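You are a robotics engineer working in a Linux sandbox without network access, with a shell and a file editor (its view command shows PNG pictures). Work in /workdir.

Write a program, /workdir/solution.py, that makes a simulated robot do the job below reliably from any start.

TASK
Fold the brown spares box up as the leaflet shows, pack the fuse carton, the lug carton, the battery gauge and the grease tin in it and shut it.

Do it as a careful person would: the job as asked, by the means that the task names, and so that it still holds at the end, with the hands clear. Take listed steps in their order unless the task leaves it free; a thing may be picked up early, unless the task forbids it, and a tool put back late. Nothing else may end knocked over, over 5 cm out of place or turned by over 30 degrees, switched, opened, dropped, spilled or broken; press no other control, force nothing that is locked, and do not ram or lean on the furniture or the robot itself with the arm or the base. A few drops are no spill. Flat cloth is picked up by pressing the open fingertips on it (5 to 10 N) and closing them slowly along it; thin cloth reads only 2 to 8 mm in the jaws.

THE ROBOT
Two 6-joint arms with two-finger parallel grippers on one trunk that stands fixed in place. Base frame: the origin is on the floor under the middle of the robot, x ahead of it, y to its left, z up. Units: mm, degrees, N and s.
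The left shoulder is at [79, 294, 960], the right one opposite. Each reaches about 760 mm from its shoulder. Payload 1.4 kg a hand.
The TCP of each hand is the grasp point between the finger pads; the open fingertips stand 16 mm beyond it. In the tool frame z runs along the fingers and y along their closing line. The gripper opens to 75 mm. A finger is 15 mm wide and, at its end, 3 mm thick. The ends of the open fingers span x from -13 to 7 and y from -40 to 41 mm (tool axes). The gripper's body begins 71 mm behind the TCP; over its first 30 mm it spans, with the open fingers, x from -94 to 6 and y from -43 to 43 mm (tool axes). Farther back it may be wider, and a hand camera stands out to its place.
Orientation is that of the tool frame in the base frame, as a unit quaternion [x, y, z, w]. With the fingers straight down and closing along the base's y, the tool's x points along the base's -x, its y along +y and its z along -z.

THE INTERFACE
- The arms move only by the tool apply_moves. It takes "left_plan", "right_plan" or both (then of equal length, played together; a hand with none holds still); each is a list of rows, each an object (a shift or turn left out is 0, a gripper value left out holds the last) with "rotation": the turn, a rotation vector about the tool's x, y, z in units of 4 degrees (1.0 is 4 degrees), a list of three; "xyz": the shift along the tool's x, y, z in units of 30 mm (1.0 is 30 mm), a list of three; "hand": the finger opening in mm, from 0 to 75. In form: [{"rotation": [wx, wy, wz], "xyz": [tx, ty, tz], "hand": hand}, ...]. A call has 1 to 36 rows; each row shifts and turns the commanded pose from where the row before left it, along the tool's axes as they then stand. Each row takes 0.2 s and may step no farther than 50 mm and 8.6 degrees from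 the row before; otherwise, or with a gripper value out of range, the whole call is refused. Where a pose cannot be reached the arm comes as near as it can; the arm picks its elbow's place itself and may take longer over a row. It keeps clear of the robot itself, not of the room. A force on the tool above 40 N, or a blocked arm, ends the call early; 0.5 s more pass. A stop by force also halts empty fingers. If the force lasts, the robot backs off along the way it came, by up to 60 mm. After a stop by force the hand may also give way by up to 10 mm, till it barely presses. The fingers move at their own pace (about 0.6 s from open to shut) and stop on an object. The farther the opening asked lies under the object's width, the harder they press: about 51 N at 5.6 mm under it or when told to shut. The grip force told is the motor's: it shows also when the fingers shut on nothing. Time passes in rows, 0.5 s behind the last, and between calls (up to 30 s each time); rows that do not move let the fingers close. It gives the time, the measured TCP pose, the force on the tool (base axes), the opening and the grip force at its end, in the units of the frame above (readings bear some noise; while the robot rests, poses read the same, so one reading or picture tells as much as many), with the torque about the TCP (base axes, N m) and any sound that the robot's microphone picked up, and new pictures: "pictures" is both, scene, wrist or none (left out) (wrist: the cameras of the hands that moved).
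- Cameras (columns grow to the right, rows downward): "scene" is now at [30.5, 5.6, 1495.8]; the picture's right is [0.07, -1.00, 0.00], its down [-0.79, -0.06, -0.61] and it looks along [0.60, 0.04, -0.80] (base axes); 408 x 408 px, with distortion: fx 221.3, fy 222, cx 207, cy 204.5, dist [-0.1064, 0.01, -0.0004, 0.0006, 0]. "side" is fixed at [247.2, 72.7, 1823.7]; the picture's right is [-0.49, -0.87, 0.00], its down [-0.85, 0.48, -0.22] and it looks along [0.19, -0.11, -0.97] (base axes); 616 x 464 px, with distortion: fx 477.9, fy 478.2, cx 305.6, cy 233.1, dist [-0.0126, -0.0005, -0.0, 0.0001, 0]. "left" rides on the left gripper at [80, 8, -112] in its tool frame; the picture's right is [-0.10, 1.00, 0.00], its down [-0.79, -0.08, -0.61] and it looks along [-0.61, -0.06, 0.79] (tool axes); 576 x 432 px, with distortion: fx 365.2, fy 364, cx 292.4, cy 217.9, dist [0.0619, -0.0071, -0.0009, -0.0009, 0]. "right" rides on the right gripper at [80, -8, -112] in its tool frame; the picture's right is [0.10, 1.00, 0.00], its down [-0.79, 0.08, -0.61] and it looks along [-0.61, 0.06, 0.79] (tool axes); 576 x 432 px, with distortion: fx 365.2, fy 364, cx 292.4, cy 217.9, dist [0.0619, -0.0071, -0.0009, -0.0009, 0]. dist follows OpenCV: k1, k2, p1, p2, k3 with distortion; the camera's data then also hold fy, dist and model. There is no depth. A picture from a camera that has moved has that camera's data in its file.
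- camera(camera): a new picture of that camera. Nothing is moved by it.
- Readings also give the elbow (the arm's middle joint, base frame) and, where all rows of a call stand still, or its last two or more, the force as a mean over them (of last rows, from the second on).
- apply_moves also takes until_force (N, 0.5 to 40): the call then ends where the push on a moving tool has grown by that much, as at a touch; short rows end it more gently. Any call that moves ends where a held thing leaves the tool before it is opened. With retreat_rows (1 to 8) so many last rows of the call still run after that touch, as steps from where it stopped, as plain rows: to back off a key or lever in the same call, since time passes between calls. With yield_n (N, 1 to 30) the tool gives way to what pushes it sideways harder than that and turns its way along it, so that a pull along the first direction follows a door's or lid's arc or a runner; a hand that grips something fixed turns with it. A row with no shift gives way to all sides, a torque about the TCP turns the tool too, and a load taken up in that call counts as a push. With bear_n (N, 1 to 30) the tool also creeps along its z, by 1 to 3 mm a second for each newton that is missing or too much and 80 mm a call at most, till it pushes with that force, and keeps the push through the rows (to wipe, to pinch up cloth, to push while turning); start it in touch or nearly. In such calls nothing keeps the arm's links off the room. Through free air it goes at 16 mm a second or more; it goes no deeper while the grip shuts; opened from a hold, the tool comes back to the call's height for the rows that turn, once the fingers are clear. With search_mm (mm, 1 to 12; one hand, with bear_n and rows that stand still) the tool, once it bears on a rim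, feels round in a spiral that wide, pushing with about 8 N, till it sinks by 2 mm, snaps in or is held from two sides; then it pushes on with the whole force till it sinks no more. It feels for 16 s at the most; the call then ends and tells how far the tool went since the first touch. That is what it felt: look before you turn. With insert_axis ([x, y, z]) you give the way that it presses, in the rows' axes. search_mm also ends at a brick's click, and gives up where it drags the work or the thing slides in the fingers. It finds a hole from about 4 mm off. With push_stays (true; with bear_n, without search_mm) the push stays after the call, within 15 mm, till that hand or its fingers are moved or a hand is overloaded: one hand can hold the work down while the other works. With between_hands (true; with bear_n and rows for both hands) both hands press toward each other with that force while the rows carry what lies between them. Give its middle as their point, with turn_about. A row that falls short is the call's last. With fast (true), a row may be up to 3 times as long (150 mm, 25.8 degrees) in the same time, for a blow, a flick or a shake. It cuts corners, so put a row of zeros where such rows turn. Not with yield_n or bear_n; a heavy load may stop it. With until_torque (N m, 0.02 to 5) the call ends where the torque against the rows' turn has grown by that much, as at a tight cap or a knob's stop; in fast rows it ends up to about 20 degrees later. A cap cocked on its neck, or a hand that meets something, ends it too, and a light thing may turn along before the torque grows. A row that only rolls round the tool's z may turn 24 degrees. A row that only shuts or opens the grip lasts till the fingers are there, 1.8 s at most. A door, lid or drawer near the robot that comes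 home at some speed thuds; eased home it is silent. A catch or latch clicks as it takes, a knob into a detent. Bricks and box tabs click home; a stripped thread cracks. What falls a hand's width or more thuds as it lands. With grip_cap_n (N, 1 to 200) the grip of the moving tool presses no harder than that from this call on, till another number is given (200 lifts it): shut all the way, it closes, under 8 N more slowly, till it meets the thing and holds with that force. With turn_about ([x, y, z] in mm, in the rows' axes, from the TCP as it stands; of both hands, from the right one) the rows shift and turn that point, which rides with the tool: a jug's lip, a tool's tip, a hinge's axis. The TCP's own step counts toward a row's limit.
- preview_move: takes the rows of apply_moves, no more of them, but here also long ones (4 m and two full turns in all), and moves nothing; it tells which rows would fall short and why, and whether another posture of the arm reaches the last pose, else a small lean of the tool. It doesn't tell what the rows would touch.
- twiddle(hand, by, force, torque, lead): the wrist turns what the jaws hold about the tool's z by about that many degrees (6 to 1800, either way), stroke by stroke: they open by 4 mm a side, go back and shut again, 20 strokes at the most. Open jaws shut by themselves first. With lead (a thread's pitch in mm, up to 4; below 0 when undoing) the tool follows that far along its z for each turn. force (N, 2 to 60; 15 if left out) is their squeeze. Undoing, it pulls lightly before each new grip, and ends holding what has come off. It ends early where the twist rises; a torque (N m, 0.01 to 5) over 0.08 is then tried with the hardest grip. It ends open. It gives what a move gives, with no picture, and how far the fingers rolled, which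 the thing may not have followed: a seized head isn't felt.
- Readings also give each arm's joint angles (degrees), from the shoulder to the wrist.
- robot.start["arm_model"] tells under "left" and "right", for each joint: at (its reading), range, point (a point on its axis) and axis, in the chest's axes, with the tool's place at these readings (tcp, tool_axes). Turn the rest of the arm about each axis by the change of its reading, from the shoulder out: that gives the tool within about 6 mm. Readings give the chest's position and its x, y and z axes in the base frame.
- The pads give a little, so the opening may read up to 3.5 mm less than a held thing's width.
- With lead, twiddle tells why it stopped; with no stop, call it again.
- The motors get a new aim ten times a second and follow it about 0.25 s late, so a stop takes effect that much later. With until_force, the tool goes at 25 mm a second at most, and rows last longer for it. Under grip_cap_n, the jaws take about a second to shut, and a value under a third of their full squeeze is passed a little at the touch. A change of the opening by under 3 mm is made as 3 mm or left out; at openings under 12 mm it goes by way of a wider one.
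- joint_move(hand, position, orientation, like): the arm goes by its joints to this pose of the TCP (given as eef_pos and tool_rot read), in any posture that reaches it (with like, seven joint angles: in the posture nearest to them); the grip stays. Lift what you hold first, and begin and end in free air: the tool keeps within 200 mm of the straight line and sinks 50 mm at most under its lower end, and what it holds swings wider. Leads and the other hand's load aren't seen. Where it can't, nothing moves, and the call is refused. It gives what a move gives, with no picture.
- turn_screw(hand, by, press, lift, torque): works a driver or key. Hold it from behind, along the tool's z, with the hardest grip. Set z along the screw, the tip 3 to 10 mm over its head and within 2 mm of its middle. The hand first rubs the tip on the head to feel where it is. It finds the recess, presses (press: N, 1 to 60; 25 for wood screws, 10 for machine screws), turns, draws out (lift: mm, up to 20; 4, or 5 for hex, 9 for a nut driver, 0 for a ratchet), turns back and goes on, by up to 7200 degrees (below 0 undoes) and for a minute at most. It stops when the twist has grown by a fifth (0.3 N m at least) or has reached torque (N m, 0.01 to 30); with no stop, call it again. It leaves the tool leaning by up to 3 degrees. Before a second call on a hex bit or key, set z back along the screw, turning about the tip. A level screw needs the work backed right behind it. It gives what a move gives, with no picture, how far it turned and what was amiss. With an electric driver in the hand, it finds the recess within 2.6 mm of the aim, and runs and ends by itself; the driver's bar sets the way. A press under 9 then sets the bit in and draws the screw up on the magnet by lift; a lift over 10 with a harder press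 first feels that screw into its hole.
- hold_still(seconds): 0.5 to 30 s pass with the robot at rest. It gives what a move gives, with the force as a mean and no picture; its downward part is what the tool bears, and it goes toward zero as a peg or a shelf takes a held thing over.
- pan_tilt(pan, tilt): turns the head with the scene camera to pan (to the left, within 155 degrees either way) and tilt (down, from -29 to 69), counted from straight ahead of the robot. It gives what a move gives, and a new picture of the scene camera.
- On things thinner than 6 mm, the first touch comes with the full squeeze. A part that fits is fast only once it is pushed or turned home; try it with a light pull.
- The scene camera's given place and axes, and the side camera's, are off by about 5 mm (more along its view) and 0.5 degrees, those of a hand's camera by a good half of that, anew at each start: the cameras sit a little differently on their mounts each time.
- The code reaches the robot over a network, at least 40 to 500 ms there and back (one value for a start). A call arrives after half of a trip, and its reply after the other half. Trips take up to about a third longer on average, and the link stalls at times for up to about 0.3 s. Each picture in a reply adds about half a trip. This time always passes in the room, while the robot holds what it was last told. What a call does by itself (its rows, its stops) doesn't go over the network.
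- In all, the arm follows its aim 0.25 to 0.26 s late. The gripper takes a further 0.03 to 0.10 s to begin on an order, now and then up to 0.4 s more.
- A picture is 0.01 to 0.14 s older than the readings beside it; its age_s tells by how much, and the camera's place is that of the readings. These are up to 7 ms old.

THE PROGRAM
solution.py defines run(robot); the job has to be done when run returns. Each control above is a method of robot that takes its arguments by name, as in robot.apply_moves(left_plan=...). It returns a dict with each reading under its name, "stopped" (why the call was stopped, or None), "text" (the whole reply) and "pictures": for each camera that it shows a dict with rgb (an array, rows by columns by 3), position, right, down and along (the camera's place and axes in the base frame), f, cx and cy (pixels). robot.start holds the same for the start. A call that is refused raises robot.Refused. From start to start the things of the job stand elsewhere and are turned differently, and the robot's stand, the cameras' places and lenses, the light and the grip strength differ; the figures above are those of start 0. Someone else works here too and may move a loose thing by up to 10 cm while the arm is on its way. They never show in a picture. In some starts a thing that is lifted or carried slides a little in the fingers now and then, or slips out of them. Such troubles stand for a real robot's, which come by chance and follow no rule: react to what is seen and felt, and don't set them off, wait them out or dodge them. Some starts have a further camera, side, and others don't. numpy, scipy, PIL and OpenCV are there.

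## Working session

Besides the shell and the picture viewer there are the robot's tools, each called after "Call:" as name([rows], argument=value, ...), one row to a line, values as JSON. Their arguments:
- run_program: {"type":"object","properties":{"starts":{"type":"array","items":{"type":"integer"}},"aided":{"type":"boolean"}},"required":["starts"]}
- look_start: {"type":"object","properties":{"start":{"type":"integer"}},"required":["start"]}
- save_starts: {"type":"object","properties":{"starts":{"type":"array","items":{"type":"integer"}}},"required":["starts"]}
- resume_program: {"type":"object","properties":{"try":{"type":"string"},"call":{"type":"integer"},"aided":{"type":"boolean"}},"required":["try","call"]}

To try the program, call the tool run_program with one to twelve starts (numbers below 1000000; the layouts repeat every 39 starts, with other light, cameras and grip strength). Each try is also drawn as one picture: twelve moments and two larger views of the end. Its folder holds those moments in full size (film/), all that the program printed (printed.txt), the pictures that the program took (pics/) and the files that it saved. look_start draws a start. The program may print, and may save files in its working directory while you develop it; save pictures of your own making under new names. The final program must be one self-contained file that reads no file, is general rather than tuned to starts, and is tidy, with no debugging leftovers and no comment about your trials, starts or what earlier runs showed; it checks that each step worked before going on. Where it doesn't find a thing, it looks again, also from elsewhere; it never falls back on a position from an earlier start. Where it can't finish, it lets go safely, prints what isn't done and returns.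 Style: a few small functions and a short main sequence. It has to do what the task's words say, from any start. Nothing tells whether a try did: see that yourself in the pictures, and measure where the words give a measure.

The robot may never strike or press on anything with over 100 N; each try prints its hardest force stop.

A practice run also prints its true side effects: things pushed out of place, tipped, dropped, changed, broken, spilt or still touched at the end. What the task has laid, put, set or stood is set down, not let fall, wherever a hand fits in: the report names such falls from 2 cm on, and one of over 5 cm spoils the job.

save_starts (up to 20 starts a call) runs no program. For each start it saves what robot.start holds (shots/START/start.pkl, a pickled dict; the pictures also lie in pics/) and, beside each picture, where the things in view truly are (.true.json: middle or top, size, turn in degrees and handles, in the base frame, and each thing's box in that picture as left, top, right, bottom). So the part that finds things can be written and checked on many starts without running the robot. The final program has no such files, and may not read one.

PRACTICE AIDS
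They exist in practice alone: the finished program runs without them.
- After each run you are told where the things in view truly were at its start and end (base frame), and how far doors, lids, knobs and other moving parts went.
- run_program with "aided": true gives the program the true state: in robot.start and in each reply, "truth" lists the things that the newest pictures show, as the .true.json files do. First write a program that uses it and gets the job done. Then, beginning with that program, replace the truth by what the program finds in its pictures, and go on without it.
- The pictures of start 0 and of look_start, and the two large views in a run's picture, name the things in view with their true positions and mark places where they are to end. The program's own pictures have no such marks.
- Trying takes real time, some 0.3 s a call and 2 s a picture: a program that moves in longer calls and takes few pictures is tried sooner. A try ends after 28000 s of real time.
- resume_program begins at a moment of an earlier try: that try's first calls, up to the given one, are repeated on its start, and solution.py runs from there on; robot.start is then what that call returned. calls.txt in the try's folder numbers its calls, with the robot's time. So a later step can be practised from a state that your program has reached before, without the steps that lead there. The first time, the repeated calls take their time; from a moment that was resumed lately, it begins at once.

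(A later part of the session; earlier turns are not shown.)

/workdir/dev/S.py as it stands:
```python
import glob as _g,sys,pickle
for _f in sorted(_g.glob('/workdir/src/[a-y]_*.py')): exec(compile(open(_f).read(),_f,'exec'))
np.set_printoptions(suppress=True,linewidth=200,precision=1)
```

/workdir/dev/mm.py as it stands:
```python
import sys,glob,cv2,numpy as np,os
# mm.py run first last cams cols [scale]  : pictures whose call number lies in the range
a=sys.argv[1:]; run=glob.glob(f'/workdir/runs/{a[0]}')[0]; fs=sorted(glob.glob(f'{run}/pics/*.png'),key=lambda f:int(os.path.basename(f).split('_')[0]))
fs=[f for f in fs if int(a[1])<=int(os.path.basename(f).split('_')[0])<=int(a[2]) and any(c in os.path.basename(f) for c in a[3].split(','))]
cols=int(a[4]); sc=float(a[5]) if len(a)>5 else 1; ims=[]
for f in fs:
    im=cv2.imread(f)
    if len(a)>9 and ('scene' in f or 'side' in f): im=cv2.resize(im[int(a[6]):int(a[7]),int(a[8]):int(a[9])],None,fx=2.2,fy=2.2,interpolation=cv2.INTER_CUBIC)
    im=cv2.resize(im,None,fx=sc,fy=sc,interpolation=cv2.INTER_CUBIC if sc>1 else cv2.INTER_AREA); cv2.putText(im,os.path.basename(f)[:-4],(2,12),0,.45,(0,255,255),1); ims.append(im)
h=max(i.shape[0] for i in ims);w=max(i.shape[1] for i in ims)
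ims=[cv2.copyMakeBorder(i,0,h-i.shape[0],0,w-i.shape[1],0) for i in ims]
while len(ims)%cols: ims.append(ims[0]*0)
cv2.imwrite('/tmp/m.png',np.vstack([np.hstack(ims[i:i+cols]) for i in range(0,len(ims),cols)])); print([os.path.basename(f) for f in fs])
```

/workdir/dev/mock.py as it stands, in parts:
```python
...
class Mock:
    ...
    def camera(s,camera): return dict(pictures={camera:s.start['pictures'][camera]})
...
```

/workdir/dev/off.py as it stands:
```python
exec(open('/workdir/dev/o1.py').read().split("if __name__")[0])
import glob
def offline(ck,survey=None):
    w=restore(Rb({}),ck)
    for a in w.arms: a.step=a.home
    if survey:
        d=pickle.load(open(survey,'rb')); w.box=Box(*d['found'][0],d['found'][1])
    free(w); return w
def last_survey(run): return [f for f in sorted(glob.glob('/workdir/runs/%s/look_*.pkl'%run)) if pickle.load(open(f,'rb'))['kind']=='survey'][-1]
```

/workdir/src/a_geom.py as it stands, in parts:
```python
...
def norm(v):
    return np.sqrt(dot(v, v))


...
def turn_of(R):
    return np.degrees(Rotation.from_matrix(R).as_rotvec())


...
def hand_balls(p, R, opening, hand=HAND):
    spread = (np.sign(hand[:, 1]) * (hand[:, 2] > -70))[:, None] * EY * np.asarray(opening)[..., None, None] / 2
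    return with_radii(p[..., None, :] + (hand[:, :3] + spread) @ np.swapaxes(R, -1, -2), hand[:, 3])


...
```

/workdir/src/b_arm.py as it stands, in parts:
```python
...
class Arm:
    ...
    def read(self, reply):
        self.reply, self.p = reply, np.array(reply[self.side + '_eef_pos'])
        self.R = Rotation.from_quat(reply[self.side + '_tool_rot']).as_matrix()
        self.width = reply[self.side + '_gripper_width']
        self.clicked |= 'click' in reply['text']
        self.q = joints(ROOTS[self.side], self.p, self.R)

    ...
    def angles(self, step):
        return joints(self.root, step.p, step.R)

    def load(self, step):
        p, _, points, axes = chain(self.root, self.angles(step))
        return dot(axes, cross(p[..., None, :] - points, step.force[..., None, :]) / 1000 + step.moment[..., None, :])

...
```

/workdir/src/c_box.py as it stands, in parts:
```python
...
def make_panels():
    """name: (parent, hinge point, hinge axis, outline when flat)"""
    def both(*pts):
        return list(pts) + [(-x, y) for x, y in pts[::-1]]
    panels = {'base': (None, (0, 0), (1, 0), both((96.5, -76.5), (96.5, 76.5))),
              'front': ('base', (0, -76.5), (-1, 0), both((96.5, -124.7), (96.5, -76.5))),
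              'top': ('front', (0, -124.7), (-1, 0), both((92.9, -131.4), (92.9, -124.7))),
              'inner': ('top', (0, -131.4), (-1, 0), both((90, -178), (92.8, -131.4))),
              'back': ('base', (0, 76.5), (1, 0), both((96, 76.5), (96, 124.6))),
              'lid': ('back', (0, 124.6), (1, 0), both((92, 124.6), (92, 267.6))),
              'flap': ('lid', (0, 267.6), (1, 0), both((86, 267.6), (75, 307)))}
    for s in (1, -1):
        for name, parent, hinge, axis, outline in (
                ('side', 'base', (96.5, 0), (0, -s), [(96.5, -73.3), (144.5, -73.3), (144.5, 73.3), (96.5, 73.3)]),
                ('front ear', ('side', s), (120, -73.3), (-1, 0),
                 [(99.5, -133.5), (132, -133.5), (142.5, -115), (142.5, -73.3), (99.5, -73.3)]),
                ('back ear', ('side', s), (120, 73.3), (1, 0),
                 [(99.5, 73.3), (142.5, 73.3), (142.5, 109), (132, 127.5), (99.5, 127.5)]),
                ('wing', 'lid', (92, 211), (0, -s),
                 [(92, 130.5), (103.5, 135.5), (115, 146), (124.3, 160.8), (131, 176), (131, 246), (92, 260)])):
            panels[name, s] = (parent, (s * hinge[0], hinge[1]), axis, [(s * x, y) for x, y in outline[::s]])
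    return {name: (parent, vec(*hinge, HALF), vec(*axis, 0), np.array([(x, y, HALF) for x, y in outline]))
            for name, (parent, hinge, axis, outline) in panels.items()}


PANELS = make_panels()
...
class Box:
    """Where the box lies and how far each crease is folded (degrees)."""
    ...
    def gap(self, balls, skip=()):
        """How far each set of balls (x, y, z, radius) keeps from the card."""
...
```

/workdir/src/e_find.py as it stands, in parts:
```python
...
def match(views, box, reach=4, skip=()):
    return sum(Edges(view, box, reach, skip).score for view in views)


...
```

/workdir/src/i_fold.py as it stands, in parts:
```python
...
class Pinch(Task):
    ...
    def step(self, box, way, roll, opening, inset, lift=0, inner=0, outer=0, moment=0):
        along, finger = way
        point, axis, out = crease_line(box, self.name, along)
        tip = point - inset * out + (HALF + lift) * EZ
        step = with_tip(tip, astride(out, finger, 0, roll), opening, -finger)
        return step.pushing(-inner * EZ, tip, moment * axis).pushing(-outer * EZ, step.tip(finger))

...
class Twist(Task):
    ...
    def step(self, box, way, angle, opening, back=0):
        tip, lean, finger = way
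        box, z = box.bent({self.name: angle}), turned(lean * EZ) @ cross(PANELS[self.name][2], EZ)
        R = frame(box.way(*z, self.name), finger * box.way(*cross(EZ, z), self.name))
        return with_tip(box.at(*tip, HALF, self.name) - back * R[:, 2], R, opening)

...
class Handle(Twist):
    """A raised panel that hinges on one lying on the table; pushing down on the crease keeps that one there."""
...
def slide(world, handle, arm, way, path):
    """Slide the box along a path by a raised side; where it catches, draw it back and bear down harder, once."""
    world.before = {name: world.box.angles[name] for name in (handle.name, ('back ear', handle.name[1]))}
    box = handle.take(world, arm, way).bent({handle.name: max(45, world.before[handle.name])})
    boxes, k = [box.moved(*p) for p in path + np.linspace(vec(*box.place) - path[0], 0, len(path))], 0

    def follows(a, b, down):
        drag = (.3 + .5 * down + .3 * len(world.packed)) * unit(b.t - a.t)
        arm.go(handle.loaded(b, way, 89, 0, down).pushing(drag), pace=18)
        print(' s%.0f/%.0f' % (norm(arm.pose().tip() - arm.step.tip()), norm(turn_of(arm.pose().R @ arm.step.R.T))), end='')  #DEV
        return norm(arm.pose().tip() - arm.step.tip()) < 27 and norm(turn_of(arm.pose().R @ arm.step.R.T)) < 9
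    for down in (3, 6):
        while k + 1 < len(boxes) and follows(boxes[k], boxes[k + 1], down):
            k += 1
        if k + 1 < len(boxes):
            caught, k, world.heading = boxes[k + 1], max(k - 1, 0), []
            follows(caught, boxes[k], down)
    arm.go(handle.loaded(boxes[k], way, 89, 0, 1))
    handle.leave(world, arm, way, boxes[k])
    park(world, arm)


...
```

```bash
cd /workdir; python3 dev/mm.py 092_start60 700 724 left,right,scene 3 0.8; cd dev; cat > d60.py <<'EOF'
exec(open('off.py').read())
import re
for run,st in (('092',60),('092',58),('092',74),('092',63),('092',57),('092',62),('092',64),('092',65),('092',66),('092',67),('092',72)):
    for l in open('../runs/%s_start%d/printed.txt'%(run,st)):
        m=re.match(r'(\d+) t\d+ SLIDE (.) (-?1)',l)
        if not m: continue
        n=int(m[1]); s=int(m[3]); w=offline('%ss%d_%d'%(run,st,n)); box=w.box
        if box.angles['back ear',s]<45 and box.angles['front ear',s]<45: continue
        f=[f for f in sorted(glob.glob('../runs/%s_start%d/look_*.pkl'%(run,st))) if int(f[-8:-4])>n][0]
        d=pickle.load(open(f,'rb')); v=d['views'][0]; arm=w.arms['lr'.index(m[2])]
        Rt=v['R']@arm.camera[0].T; p=v['t']-Rt@arm.camera[1]
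        h=Handle(('side',s)); k=np.argmin([norm(h.step(box,way,82,55,45).p-p)+norm(turn_of(h.step(box,way,82,55,45).R@Rt.T)) for _,way in h.ways]); way=h.ways[k][1]
        tb=Box(*box.place,d['true'][1])
        g=[tb.gap(hand_balls(*h.step(box,way,a,55,b).parts[:3]),[x for x in PANELS if x!=e]) for e in(('back ear',s),('front ear',s)) for a,b in((82,45),(82,20),(82,0),(89,0))]
        print(st,n,m[2],s,np.hstack(way),'ears %.0f %.0f'%(tb.angles['back ear',s],tb.angles['front ear',s]),np.round(g),re.findall(r'[lr][bf]e=\d+',l.split('{')[0]))
EOF
OMP_NUM_THREADS=1 python3 d60.py
```

```text
['702_scene.png', '703_left.png', '704_right.png', '706_left.png', '722_scene.png', '723_left.png', '724_right.png']
60 336 l 1 [117.5   0.   15.   -1. ] ears 85 -22 [63. 62. 62. 61. 84. 71. 59. 61.] []
60 419 l 1 [117.5   0.   30.   -1. ] ears 85 86 [49. 49. 49. 47. 93. 78. 67. 68.] []
60 613 l 1 [117.5   0.   30.   -1. ] ears 84 90 [49. 49. 49. 48. 92. 77. 66. 66.] []
60 659 l 1 [117.5  30.   15.    1. ] ears 84 90 [ 32.  19.   9.   6. 114. 105. 100. 100.] ['rbe=32']
58 418 r -1 [-117.5    0.     0.    -1. ] ears 85 86 [69. 54. 39. 36. 75. 71. 70. 70.] []
58 601 l -1 [-117.5   30.   -45.     1. ] ears 85 90 [ 13.  12.  12.  10. 131. 112.  98.  98.] ['lbe=76']
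74 343 l 1 [117.5  30.   45.   -1. ] ears 85 -23 [ 12.  11.  11.   9. 133. 115. 101. 102.] []
74 379 r 1 [117.5 -30.  -45.    1. ] ears 85 -23 [132. 114. 100. 100.  24.  24.  25.  27.] ['rbe=85']
74 394 r 1 [117.5 -30.  -45.    1. ] ears 85 -17 [132. 114. 100. 100.  26.  26.  24.  26.] []
74 431 r 1 [117.5   0.  -45.    1. ] ears 85 84 [102.  84.  70.  70.  33.  32.  32.  30.] []
74 554 l 1 [117.5  30.   45.   -1. ] ears 85 90 [ 13.  12.  12.  10. 131. 112.  98.  98.] ['rbe=60']
74 616 r -1 [-117.5    0.   -30.     1. ] ears 85 90 [49. 49. 49. 48. 92. 77. 66. 66.] []
74 694 r -1 [-117.5    0.   -45.     1. ] ears 85 90 [ 34.  33.  33.  31. 101.  82.  68.  68.] []
74 825 l 1 [117.5 -30.    0.    1. ] ears 90 90 [92. 71. 52. 49. 47. 39. 38. 38.] []
63 329 r 1 [117.5   0.  -45.    1. ] ears 85 -23 [103.  84.  70.  70.  38.  18.   2.   7.] []
63 367 l 1 [117.5   0.   45.   -1. ] ears 85 85 [ 33.  32.  32.  31. 102.  84.  70.  70.] ['rfe=85']
63 562 l 1 [117.5  30.   30.   -1. ] ears 85 90 [ 25.  24.  24.  22. 121. 107.  96.  96.] []
57 484 r -1 [-117.5    0.   -30.     1. ] ears 85 90 [49. 49. 49. 48. 92. 77. 66. 66.] []
57 557 l -1 [-117.5    0.     0.     1. ] ears 85 90 [75. 71. 70. 71. 68. 54. 39. 37.] []
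62 254 l 1 [117.5   0.   30.   -1. ] ears 84 85 [49. 49. 49. 48. 93. 78. 67. 68.] ['rbe=84']
62 292 l 1 [117.5   0.   30.   -1. ] ears 84 85 [49. 49. 49. 47. 93. 79. 68. 68.] []
62 522 l 1 [117.5 -30.   15.   -1. ] ears 84 90 [91. 76. 56. 55. 54. 39. 28. 27.] []
62 569 l 1 [117.5   0.    0.    1. ] ears 84 90 [69. 55. 40. 38. 74. 69. 68. 68.] []
64 305 l 1 [117.5   0.   45.   -1. ] ears 85 86 [ 33.  32.  32.  30. 102.  84.  70.  70.] []
64 532 l 1 [117.5 -30.   45.   -1. ] ears 85 90 [54. 38. 20. 20. 72. 52. 38. 38.] []
64 603 r -1 [-117.5    0.   -30.     1. ] ears 85 90 [49. 49. 49. 48. 92. 77. 66. 66.] []
65 468 l 1 [117.5   0.   30.   -1. ] ears 84 90 [49. 49. 49. 48. 92. 77. 66. 66.] []
65 489 r -1 [-117.5    0.   -30.     1. ] ears 85 90 [49. 49. 49. 47. 92. 77. 66. 66.] []
66 269 r 1 [117.5   0.  -45.    1. ] ears 85 84 [102.  84.  70.  70.  33.  32.  32.  31.] []
66 409 l 1 [117.5   0.   45.   -1. ] ears 85 78 [ 32.  31.  31.  29. 104.  86.  72.  73.] []
66 549 l 1 [117.5 -30.   45.   -1. ] ears 85 90 [53. 38. 20. 20. 72. 52. 38. 38.] []
66 628 l -1 [-117.5  -30.   -30.     1. ] ears 85 90 [75. 52. 32. 31. 63. 47. 36. 36.] []
67 309 r -1 [-117.5  -30.   -30.     1. ] ears 87 84 [73. 51. 31. 30. 65. 49. 39. 39.] []
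67 587 r 1 [117.5  30.   45.   -1. ] ears 84 90 [ 13.  12.  12.  10. 131. 112.  98.  98.] []
67 644 l -1 [-117.5    0.     0.    -1. ] ears 87 90 [68. 54. 39. 37. 74. 69. 68. 68.] ['rbe=85']
72 526 l 1 [117.5 -30.   30.   -1. ] ears 85 90 [75. 52. 32. 31. 63. 47. 36. 36.] []
72 585 r -1 [-117.5    0.   -45.     1. ] ears 85 90 [ 33.  32.  33.  31. 101.  82.  68.  68.] []
```

View /tmp/m.png

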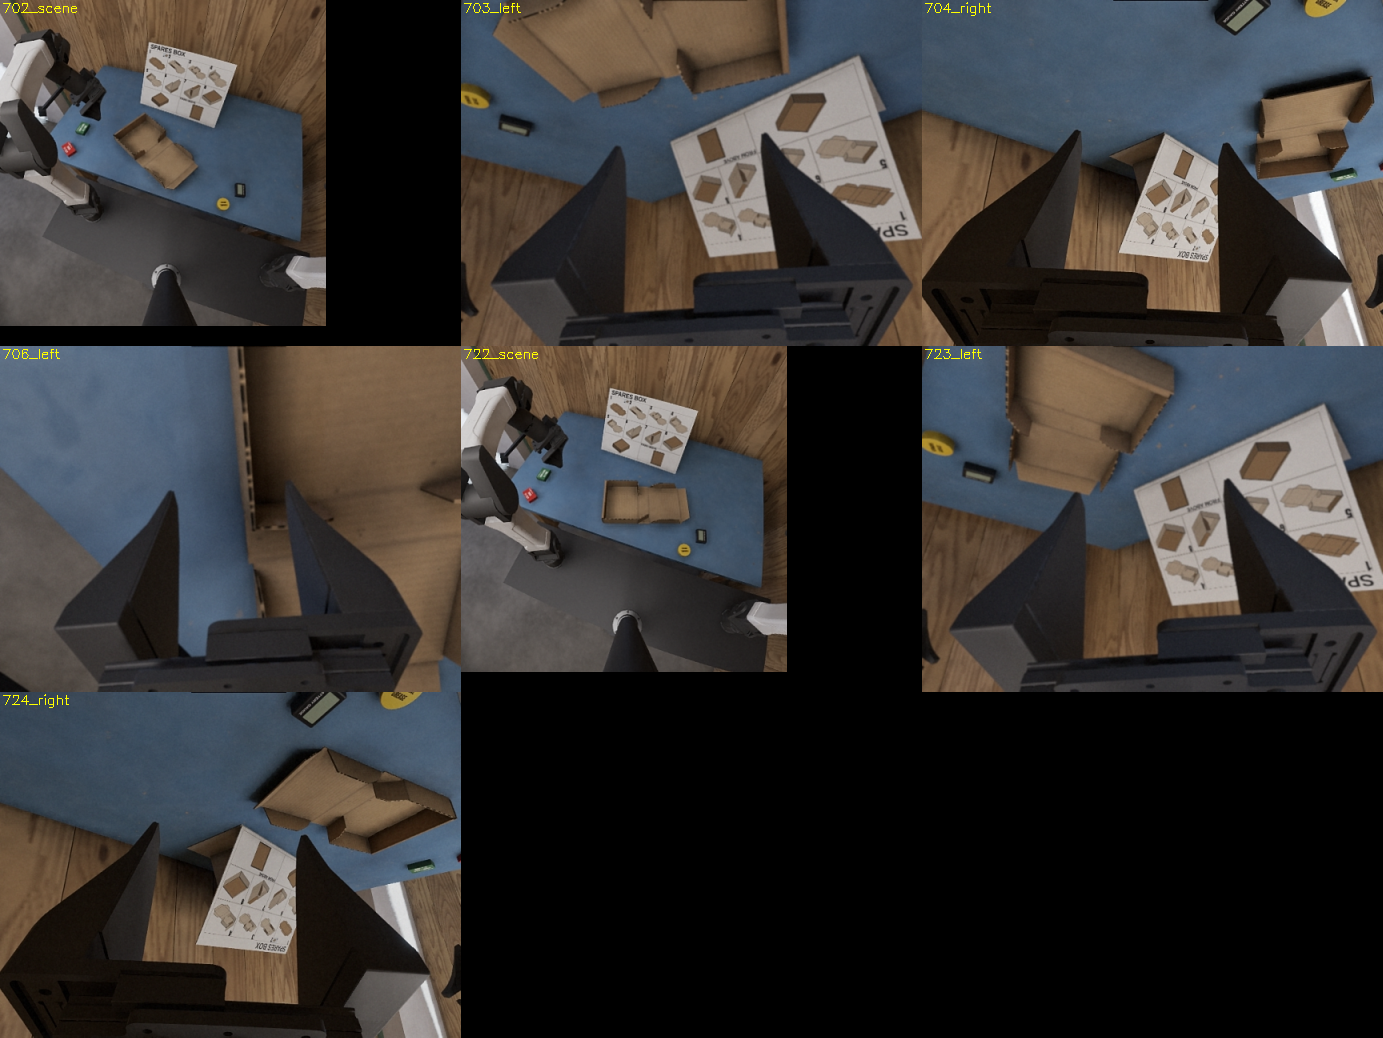

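```bash
cd /workdir; grep -A0 '^698 ' runs/092_start63/printed.txt | sed 's/again/\nagain/g; s/!!/\n!!/g' | cut -c1-330; tail -n 25 runs/092_start63/calls.txt | cut -c1-100 | tr '\n' ';'; grep -h -o '!![0-9]* [^!]\{0,170\}' runs/092_start*/printed.txt runs/087_start*/printed.txt | cut -c1-200; cat dev/M.py; python3 dev/mm.py 092_start61 95 125 left,right,scene 4 0.6
```

```text
698 t1904 DO raising the lid r [  0 287  45  -1] [45. 30.  3.] L-1,1 L1,2 
!!708 right hand out of reach, : row 15 (row 15: the arm would meet the other arm; short by 7.0 mm and 2.0 degrees) 
again: a move was cut short: out of reach 
!!715 left hand out of reach, : row 22 (row 22: joint 4 at its end (1 is at the shoulder); short by 10.0 mm and 1.0 degrees)Traceback (most recent call last):
691 1888.8 s hold_still;692 1895.3 s apply_moves;693 1896.8 s apply_moves;694 1899.0 s apply_moves;695 1904.2 s apply_moves;696 1904.7 s camera;697 1905.3 s camera;698 1905.9 s camera;699 1912.7 s apply_moves;700 1913.1 s camera;701 1915.6 s apply_moves;702 1918.3 s apply_moves;703 1923.9 s apply_moves;704 1924.3 s camera;705 1927.1 s apply_moves;706 1929.9 s apply_moves;707 1932.1 s apply_moves;708 1936.1 s apply_moves;709 1937.7 s apply_moves;710 1939.6 s apply_moves;711 1941.3 s apply_moves;712 1942.9 s apply_moves;713 1944.8 s apply_moves;714 1946.5 s apply_moves;715 1951.9 s apply_moves;!!708 right hand out of reach, : row 15 (row 15: the arm would meet the other arm; short by 7.0 mm and 2.0 degrees) again: a move was cut short: out of reach 
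!!715 left hand out of reach, : row 22 (row 22: joint 4 at its end (1 is at the shoulder); short by 10.0 mm and 1.0 degrees)Traceback (most recent call last):
!!122 stopped in row 2 (left hand):  40 N  again: a move was cut short: stopped in row 2 (left hand): the force on the tool passed its limit at 40 N (the readings are from afte
!!790 stopped in row 23 (right hand): the arm was blocked again: a move was cut short: stopped in row 23 (right hand): the arm was blocked; the commanded pose is now the measur
!!50 right hand out of reach, : row 12 (row 12: the arm would meet the robot's body; short by 6.0 mm and 4.0 degrees) 
!!51 right hand out of reach, : row 1 (row 1: the arm would meet the robot's body; short by 4.0 mm and 4.0 degrees) cal r 0.58 frame [4.2 7.1 0.1] edge 202.0 [341,-16,166]
!!656 the right forearm leant on something, up to 7 N [rbe=85 ls=92]
!!570 stopped in row 4 (left hand):  40 N  again: a move was cut short: stopped in row 4 (left hand): the force on the tool passed its limit at 40 N (the readings are from afte
!!27 left hand out of reach, : row 10 (row 10: the arm would meet the robot's body; short by 4.0 mm and 5.0 degrees) cal l 0.53 cal r 0.72 frame [-4.2  2.3  0.5] edge 194.0 [3
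!!135 stopped in row 3 (left hand):  40 N  again: a move was cut short: stopped in row 3 (left hand): the force on the tool passed its limit at 40 N (the readings are from afte
!!344 left hand out of reach, : row 1 (row 1: the arm would meet the other arm; short by 8.0 mm and 1.0 degrees) again: a move was cut short: out of reach 
!!346 left hand out of reach, : row 1 (row 1: the arm would meet the other arm; short by 17.0 mm and 1.0 degrees) 
!!347 left hand out of reach, : row 1 (row 1: the arm would meet the other arm; short by 26.0 mm and 1.0 degrees) [394,63,-4]
!!537 stopped in row 4 (left hand):  40 N  again: a move was cut short: stopped in row 4 (left hand): the force on the tool passed its limit at 40 N (the readings are from afte
exec(open('/workdir/dev/L.py').read())
def unpack(x,table=None):
    pic=dict(x['pic']); pic['rgb']=cv2.imdecode(pic['rgb'],1); v=View(pic,x['gains']); v.R,v.t=x['R'],x['t']; v.raw=pic['rgb']; v.gains=x['gains']; v.side=x['side']
    m=np.unpackbits(x['hidden'])[:v.brown.size].reshape(v.brown.shape)>0; v.brown[m]=np.nan
    if not x['side']: v.rgb[m]=np.nan
    if table: v.table_edge=table.edge
    return v
def load(f,views=True):
    d=pickle.load(open(f,'rb')); T=Table.__new__(Table); T.__dict__.update(d['table']); d['T']=T
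    if views: d['V']=[unpack(x,T) for x in d['views']]
    d['file']=f; d['tb']=Box(*d['true'][0],d['true'][1]); d['pb']=Box(*d['prior'][0],d['prior'][1]); return d
def surveys(pat): return [f for f in files(pat) if pickle.load(open(f,'rb'))['kind']=='survey']
def pict(v,box=None,k=1,crop=None):
    img=np.clip(v.raw*v.gains*1.3,0,255).astype(np.uint8); img[np.isnan(v.brown)]//=2; img=cv2.resize(img,None,fx=k,fy=k,interpolation=cv2.INTER_CUBIC)
    for b,c in zip(box or (),((0,255,0),(255,0,0))): draw(img,v,b,c,k)
    if crop:
        uv=v.pixels(box[0].corners())*k; c=((uv.min(0)+uv.max(0))/2).astype(int); u0=np.clip(c[0]-crop[0]//2,0,max(0,img.shape[1]-crop[0])); v0=np.clip(c[1]-crop[1]//2,0,max(0,img.shape[0]-crop[1])); img=img[v0:v0+crop[1],u0:u0+crop[0]]
    return img
SH={'inner':'iw','top':'wt','front':'fw',('front ear',1):'rfe',('front ear',-1):'lfe',('back ear',1):'rbe',('back ear',-1):'lbe',('side',1):'rs',('side',-1):'ls','back':'bw','lid':'lid','flap':'flap',('wing',1):'rw',('wing',-1):'lw','base':'base'}
['097_scene.png', '098_left.png', '099_right.png', '101_left.png', '117_scene.png', '118_left.png', '119_right.png', '121_left.png', '123_left.png']
```

View /tmp/m.png

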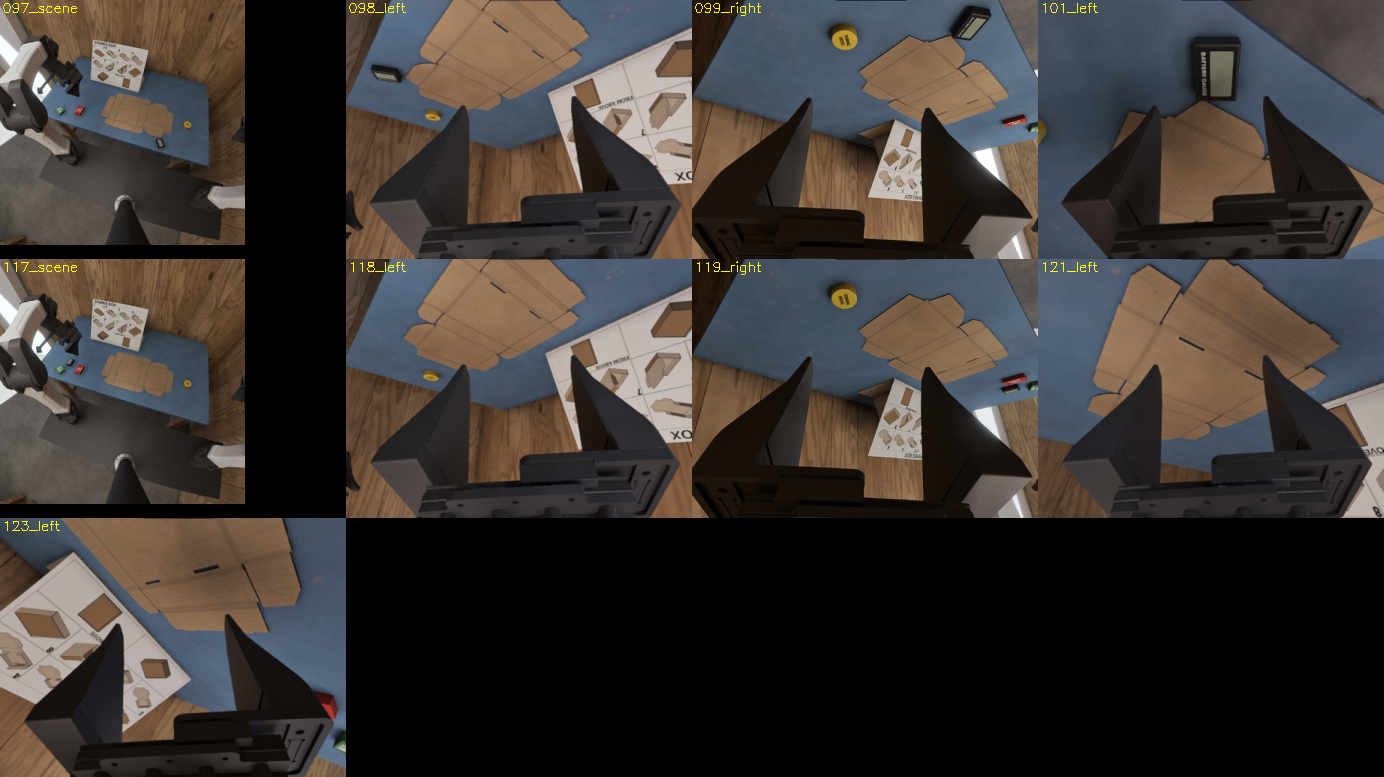

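```bash
cd /workdir; grep -H '!!' runs/092_start*/printed.txt | sed 's/ s[0-9]*\/[0-9]*//g; s/runs.092_start//; s/.printed.txt//' | cut -c1-300; grep -B1 -A3 '!!656' runs/092_start67/printed.txt | cut -c1-250;  grep -B8 -A14 '!!790' runs/092_start*/printed.txt | cut -c29-250; cat dev/L.py
```

```text
63:698 t1904 DO raising the lid r [  0 287  45  -1] [45. 30.  3.] L-1,1 L1,2 !!708 right hand out of reach, : row 15 (row 15: the arm would meet the other arm; short by 7.0 mm and 2.0 degrees) again: a move was cut short: out of reach !!715 left hand out of reach, : row 22 (row 22: joint 4 at its en
66:113 t265 DO lifting the left side l [-24   1]  L0,0 w44>35 d2>1 !!122 stopped in row 2 (left hand):  40 N  again: a move was cut short: stopped in row 2 (left hand): the force on the tool passed its limit at 40 N (the readings are from after the stop); the commanded pose is now the measured one [
66:770 t1789 DO packing the grease tin r [  0 -30]  look_at [ 2. -0.  0.] 736.0 0.90 L6,4 v-3 v2 v3 packed [-3. 19.  0.] 0.25 !!790 stopped in row 23 (right hand): the arm was blocked again: a move was cut short: stopped in row 23 (right hand): the arm was blocked; the commanded pose is now the meas
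67: cal l 0.58 !!50 right hand out of reach, : row 12 (row 12: the arm would meet the robot's body; short by 6.0 mm and 4.0 degrees) !!51 right hand out of reach, : row 1 (row 1: the arm would meet the robot's body; short by 4.0 mm and 4.0 degrees) cal r 0.58 frame [4.2 7.1 0.1] edge 202.0 [341,-16,
74:645 t1650 DO folding the right back ear r [122 112 -90   1] [ -0. 170.   3.] L1,2 L2,1 !!656 the right forearm leant on something, up to 7 N [rbe=85 ls=92]
-613 t1409 DO folding the left wing l [-111  211  -30    1]  L2,-2 [605,83,53 lw=90] {e4,-2,1 rbe=91 rs=95}
-628 t1465 SLIDE l -1 [446.  62.   9.] L4,-2? s23/3 s23/3 s22/3 s23/4 s22/4 s23/4 s24/4 s24/4 s23/4 [437,54,9] {e-1,5,1 rbe=91 rs=95}
-650 t1513 DO raising the lid l [  0 287  30  -1] [-45.  30.   3.] L0,4 L2,1 [rbe=87 lbe=88 bw=22 flap=50] {e-1,5,-0 rs=95}
-670 t1566 DO raising the back wall l [0 1 0] [  0. -22.   3.] L0,3 L0,5 [rbe=90 lbe=90 bw=40 lid=8] {rs=95 rw=98}
-686 t1612 DO packing the fuse carton l [180   0]  look_at [-5.  3.  3.] 740.0 1.00 L1,2 v-3 v-3 v-0 packed [-0. -2. -1.] 0.91 [] {rs=95 rw=98}
-709 t1664 DO packing the battery gauge r [ 90 -15]  look_at [-3. -5.  3.] 740.0 0.79 L-1,2 v-1 v-2 v4 packed [-0.  4.  1.] 0.77 [] {rs=95 rw=98}
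-731 t1707 ASIDE lug carton [416. 448.   0.] look_at [-5.  2.  1.] 740.0 0.91 v-1 [] {rs=95 rw=98}
-747 t1741 DO packing the lug carton l [180   0]  look_at [-3.  1.  1.] 740.0 1.00 L2,1 v-4 v-4 v-2 packed [-1. -1. -0.] 0.86 [] {rs=95 rw=98}
:770 t1789 DO packing the grease tin r [  0 -30]  look_at [ 2. -0.  0.] 736.0 0.90 L6,4 v-3 v2 v3 packed [-3. 19.  0.] 0.25 !!790 stopped in row 23 (right hand): the arm was blocked again: a move was cut short: stopped in 
-797 t1844 DO shutting the lid l [0 1 0] [-32. -24.  22.] L-1,1 L-1,3 L-1,1
-  811 bw90 lid37 flap50 box [ 1. -1.] 0 A [ 40. 101.] B [-116.  135.] edge [-51. 164.] [127.  64.] L0,1
-  814 bw90 lid52 flap50 box [ 0. -1.] 0 A [28. 89.] B [-115.  135.] edge [-76. 128.] [142.  63.] L-3,0
-  817 bw90 lid62 flap50 box [3. 0.] 0 A [22. 79.] B [-115.  135.] edge [-87.  99.] [151.  62.]
-  820 bw90 lid64 flap60 box [3. 0.] 0 A [21. 79.] B [-89.  84.] edge [-85.  90.] [-4.  6. -7. -1. -1.  2.]
-  822 bw90 lid64 flap85 box [3. 0.] 0 A [21. 78.] B [-76.  71.] edge [-73.  78.] [-4. -1. -2. -1. -1.  3.]
-  824 bw90 lid64 flap103 box [3. 0.] 0 A [20. 78.] B [-65.  64.] edge [-62.  72.] [-4. -6. -1. -2. -2.  4.]
-  826 bw90 lid66 flap105 box [3. 0.] 0 A [21. 77.] B [-62.  62.] edge [-60.  70.] [-4. -2. -3. -1. -2.  4.]
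-  828 bw90 lid92 flap87 box [3. 0.] 0 A [17. 50.] B [-46.  63.] edge [-67.   4.] [ -7. -18.  -3.   3.  -7.   4.]
-  832 bw90 lid92 flap87 box [3. 0.] 0 A [16. 50.] B [-118.  134.] edge [-67.   4.] [180.  60.] [bw=88 lid=95 flap=87] {rs=95 flap=81 rw=98}
- end[438,54,8 iw=100 wt=80 fw=90 rfe=90 lfe=90 rbe=90 lbe=90 rs=90 ls=90 bw=88 lid=95 flap=87 rw=92 lw=90]
-
-
-
exec(open('/workdir/dev/S.py').read()); import glob,time
def load(f):
    d=pickle.load(open(f,'rb')); pic=dict(d['pic']); pic['rgb']=cv2.imdecode(pic['rgb'],1); v=View(pic,d['gains']); v.R,v.t=d['R'],d['t']
    v.brown[np.unpackbits(d['hidden'])[:v.brown.size].reshape(v.brown.shape)>0]=np.nan
    d['raw']=pic['rgb']; d['view']=v; d['file']=f; d['tb']=Box(*d['true'][0],d['true'][1]); d['pb']=Box(*d['prior'][0],d['prior'][1]); return d
def files(pat): return sorted(glob.glob('/workdir/runs/%s/look_*.pkl'%pat))
def draw(img,v,box,col,k=1):
    for n in PANELS:
        o=box.outline(n); P=np.concatenate([np.linspace(a,b,12) for a,b in zip(o,np.roll(o,-1,0))]); ok=(P-v.t)@v.R[:,2]>20; uv=v.pixels(P)*k
        for i in range(len(P)-1):
            if ok[i] and ok[i+1]: cv2.line(img,tuple((uv[i]*16).astype(int).tolist()),tuple((uv[i+1]*16).astype(int).tolist()),col,1,cv2.LINE_AA,4)
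def sheet(ims,cols,name='/tmp/m.png'):
    h,w=max(i.shape[0] for i in ims),max(i.shape[1] for i in ims); ims=[np.pad(i,((0,h-i.shape[0]),(0,w-i.shape[1]),(0,0))) for i in ims]
    ims+=[0*ims[0]]*(-len(ims)%cols); cv2.imwrite(name,np.vstack([np.hstack(ims[i:i+cols]) for i in range(0,len(ims),cols)])[...,::-1])
def marks(d,v,g,reach=3,k=1):
    img=np.clip(d['raw']*d['gains']*1.3,0,255).astype(np.uint8); img=cv2.resize(img,None,fx=k,fy=k,interpolation=cv2.INTER_CUBIC); e=Edges(v,g,reach); P=g.edges()[0]; c,o=g.contours(v.t,v.table_edge)
    for m,col in ((c,(255,0,0)),(o,(255,0,255))):
        for u_,w_ in v.pixels(P[m&((P-v.t)@v.R[:,2]>30)]): cv2.circle(img,(int((u_+.5)*k),int((w_+.5)*k)),1,col,-1)
    for (u_,w_),wt in zip(e.seen,e.weight): cv2.circle(img,(int((u_+.5)*k),int((w_+.5)*k)),1,(0,255,0) if wt==1 else (0,255,255),-1)
    return img
```

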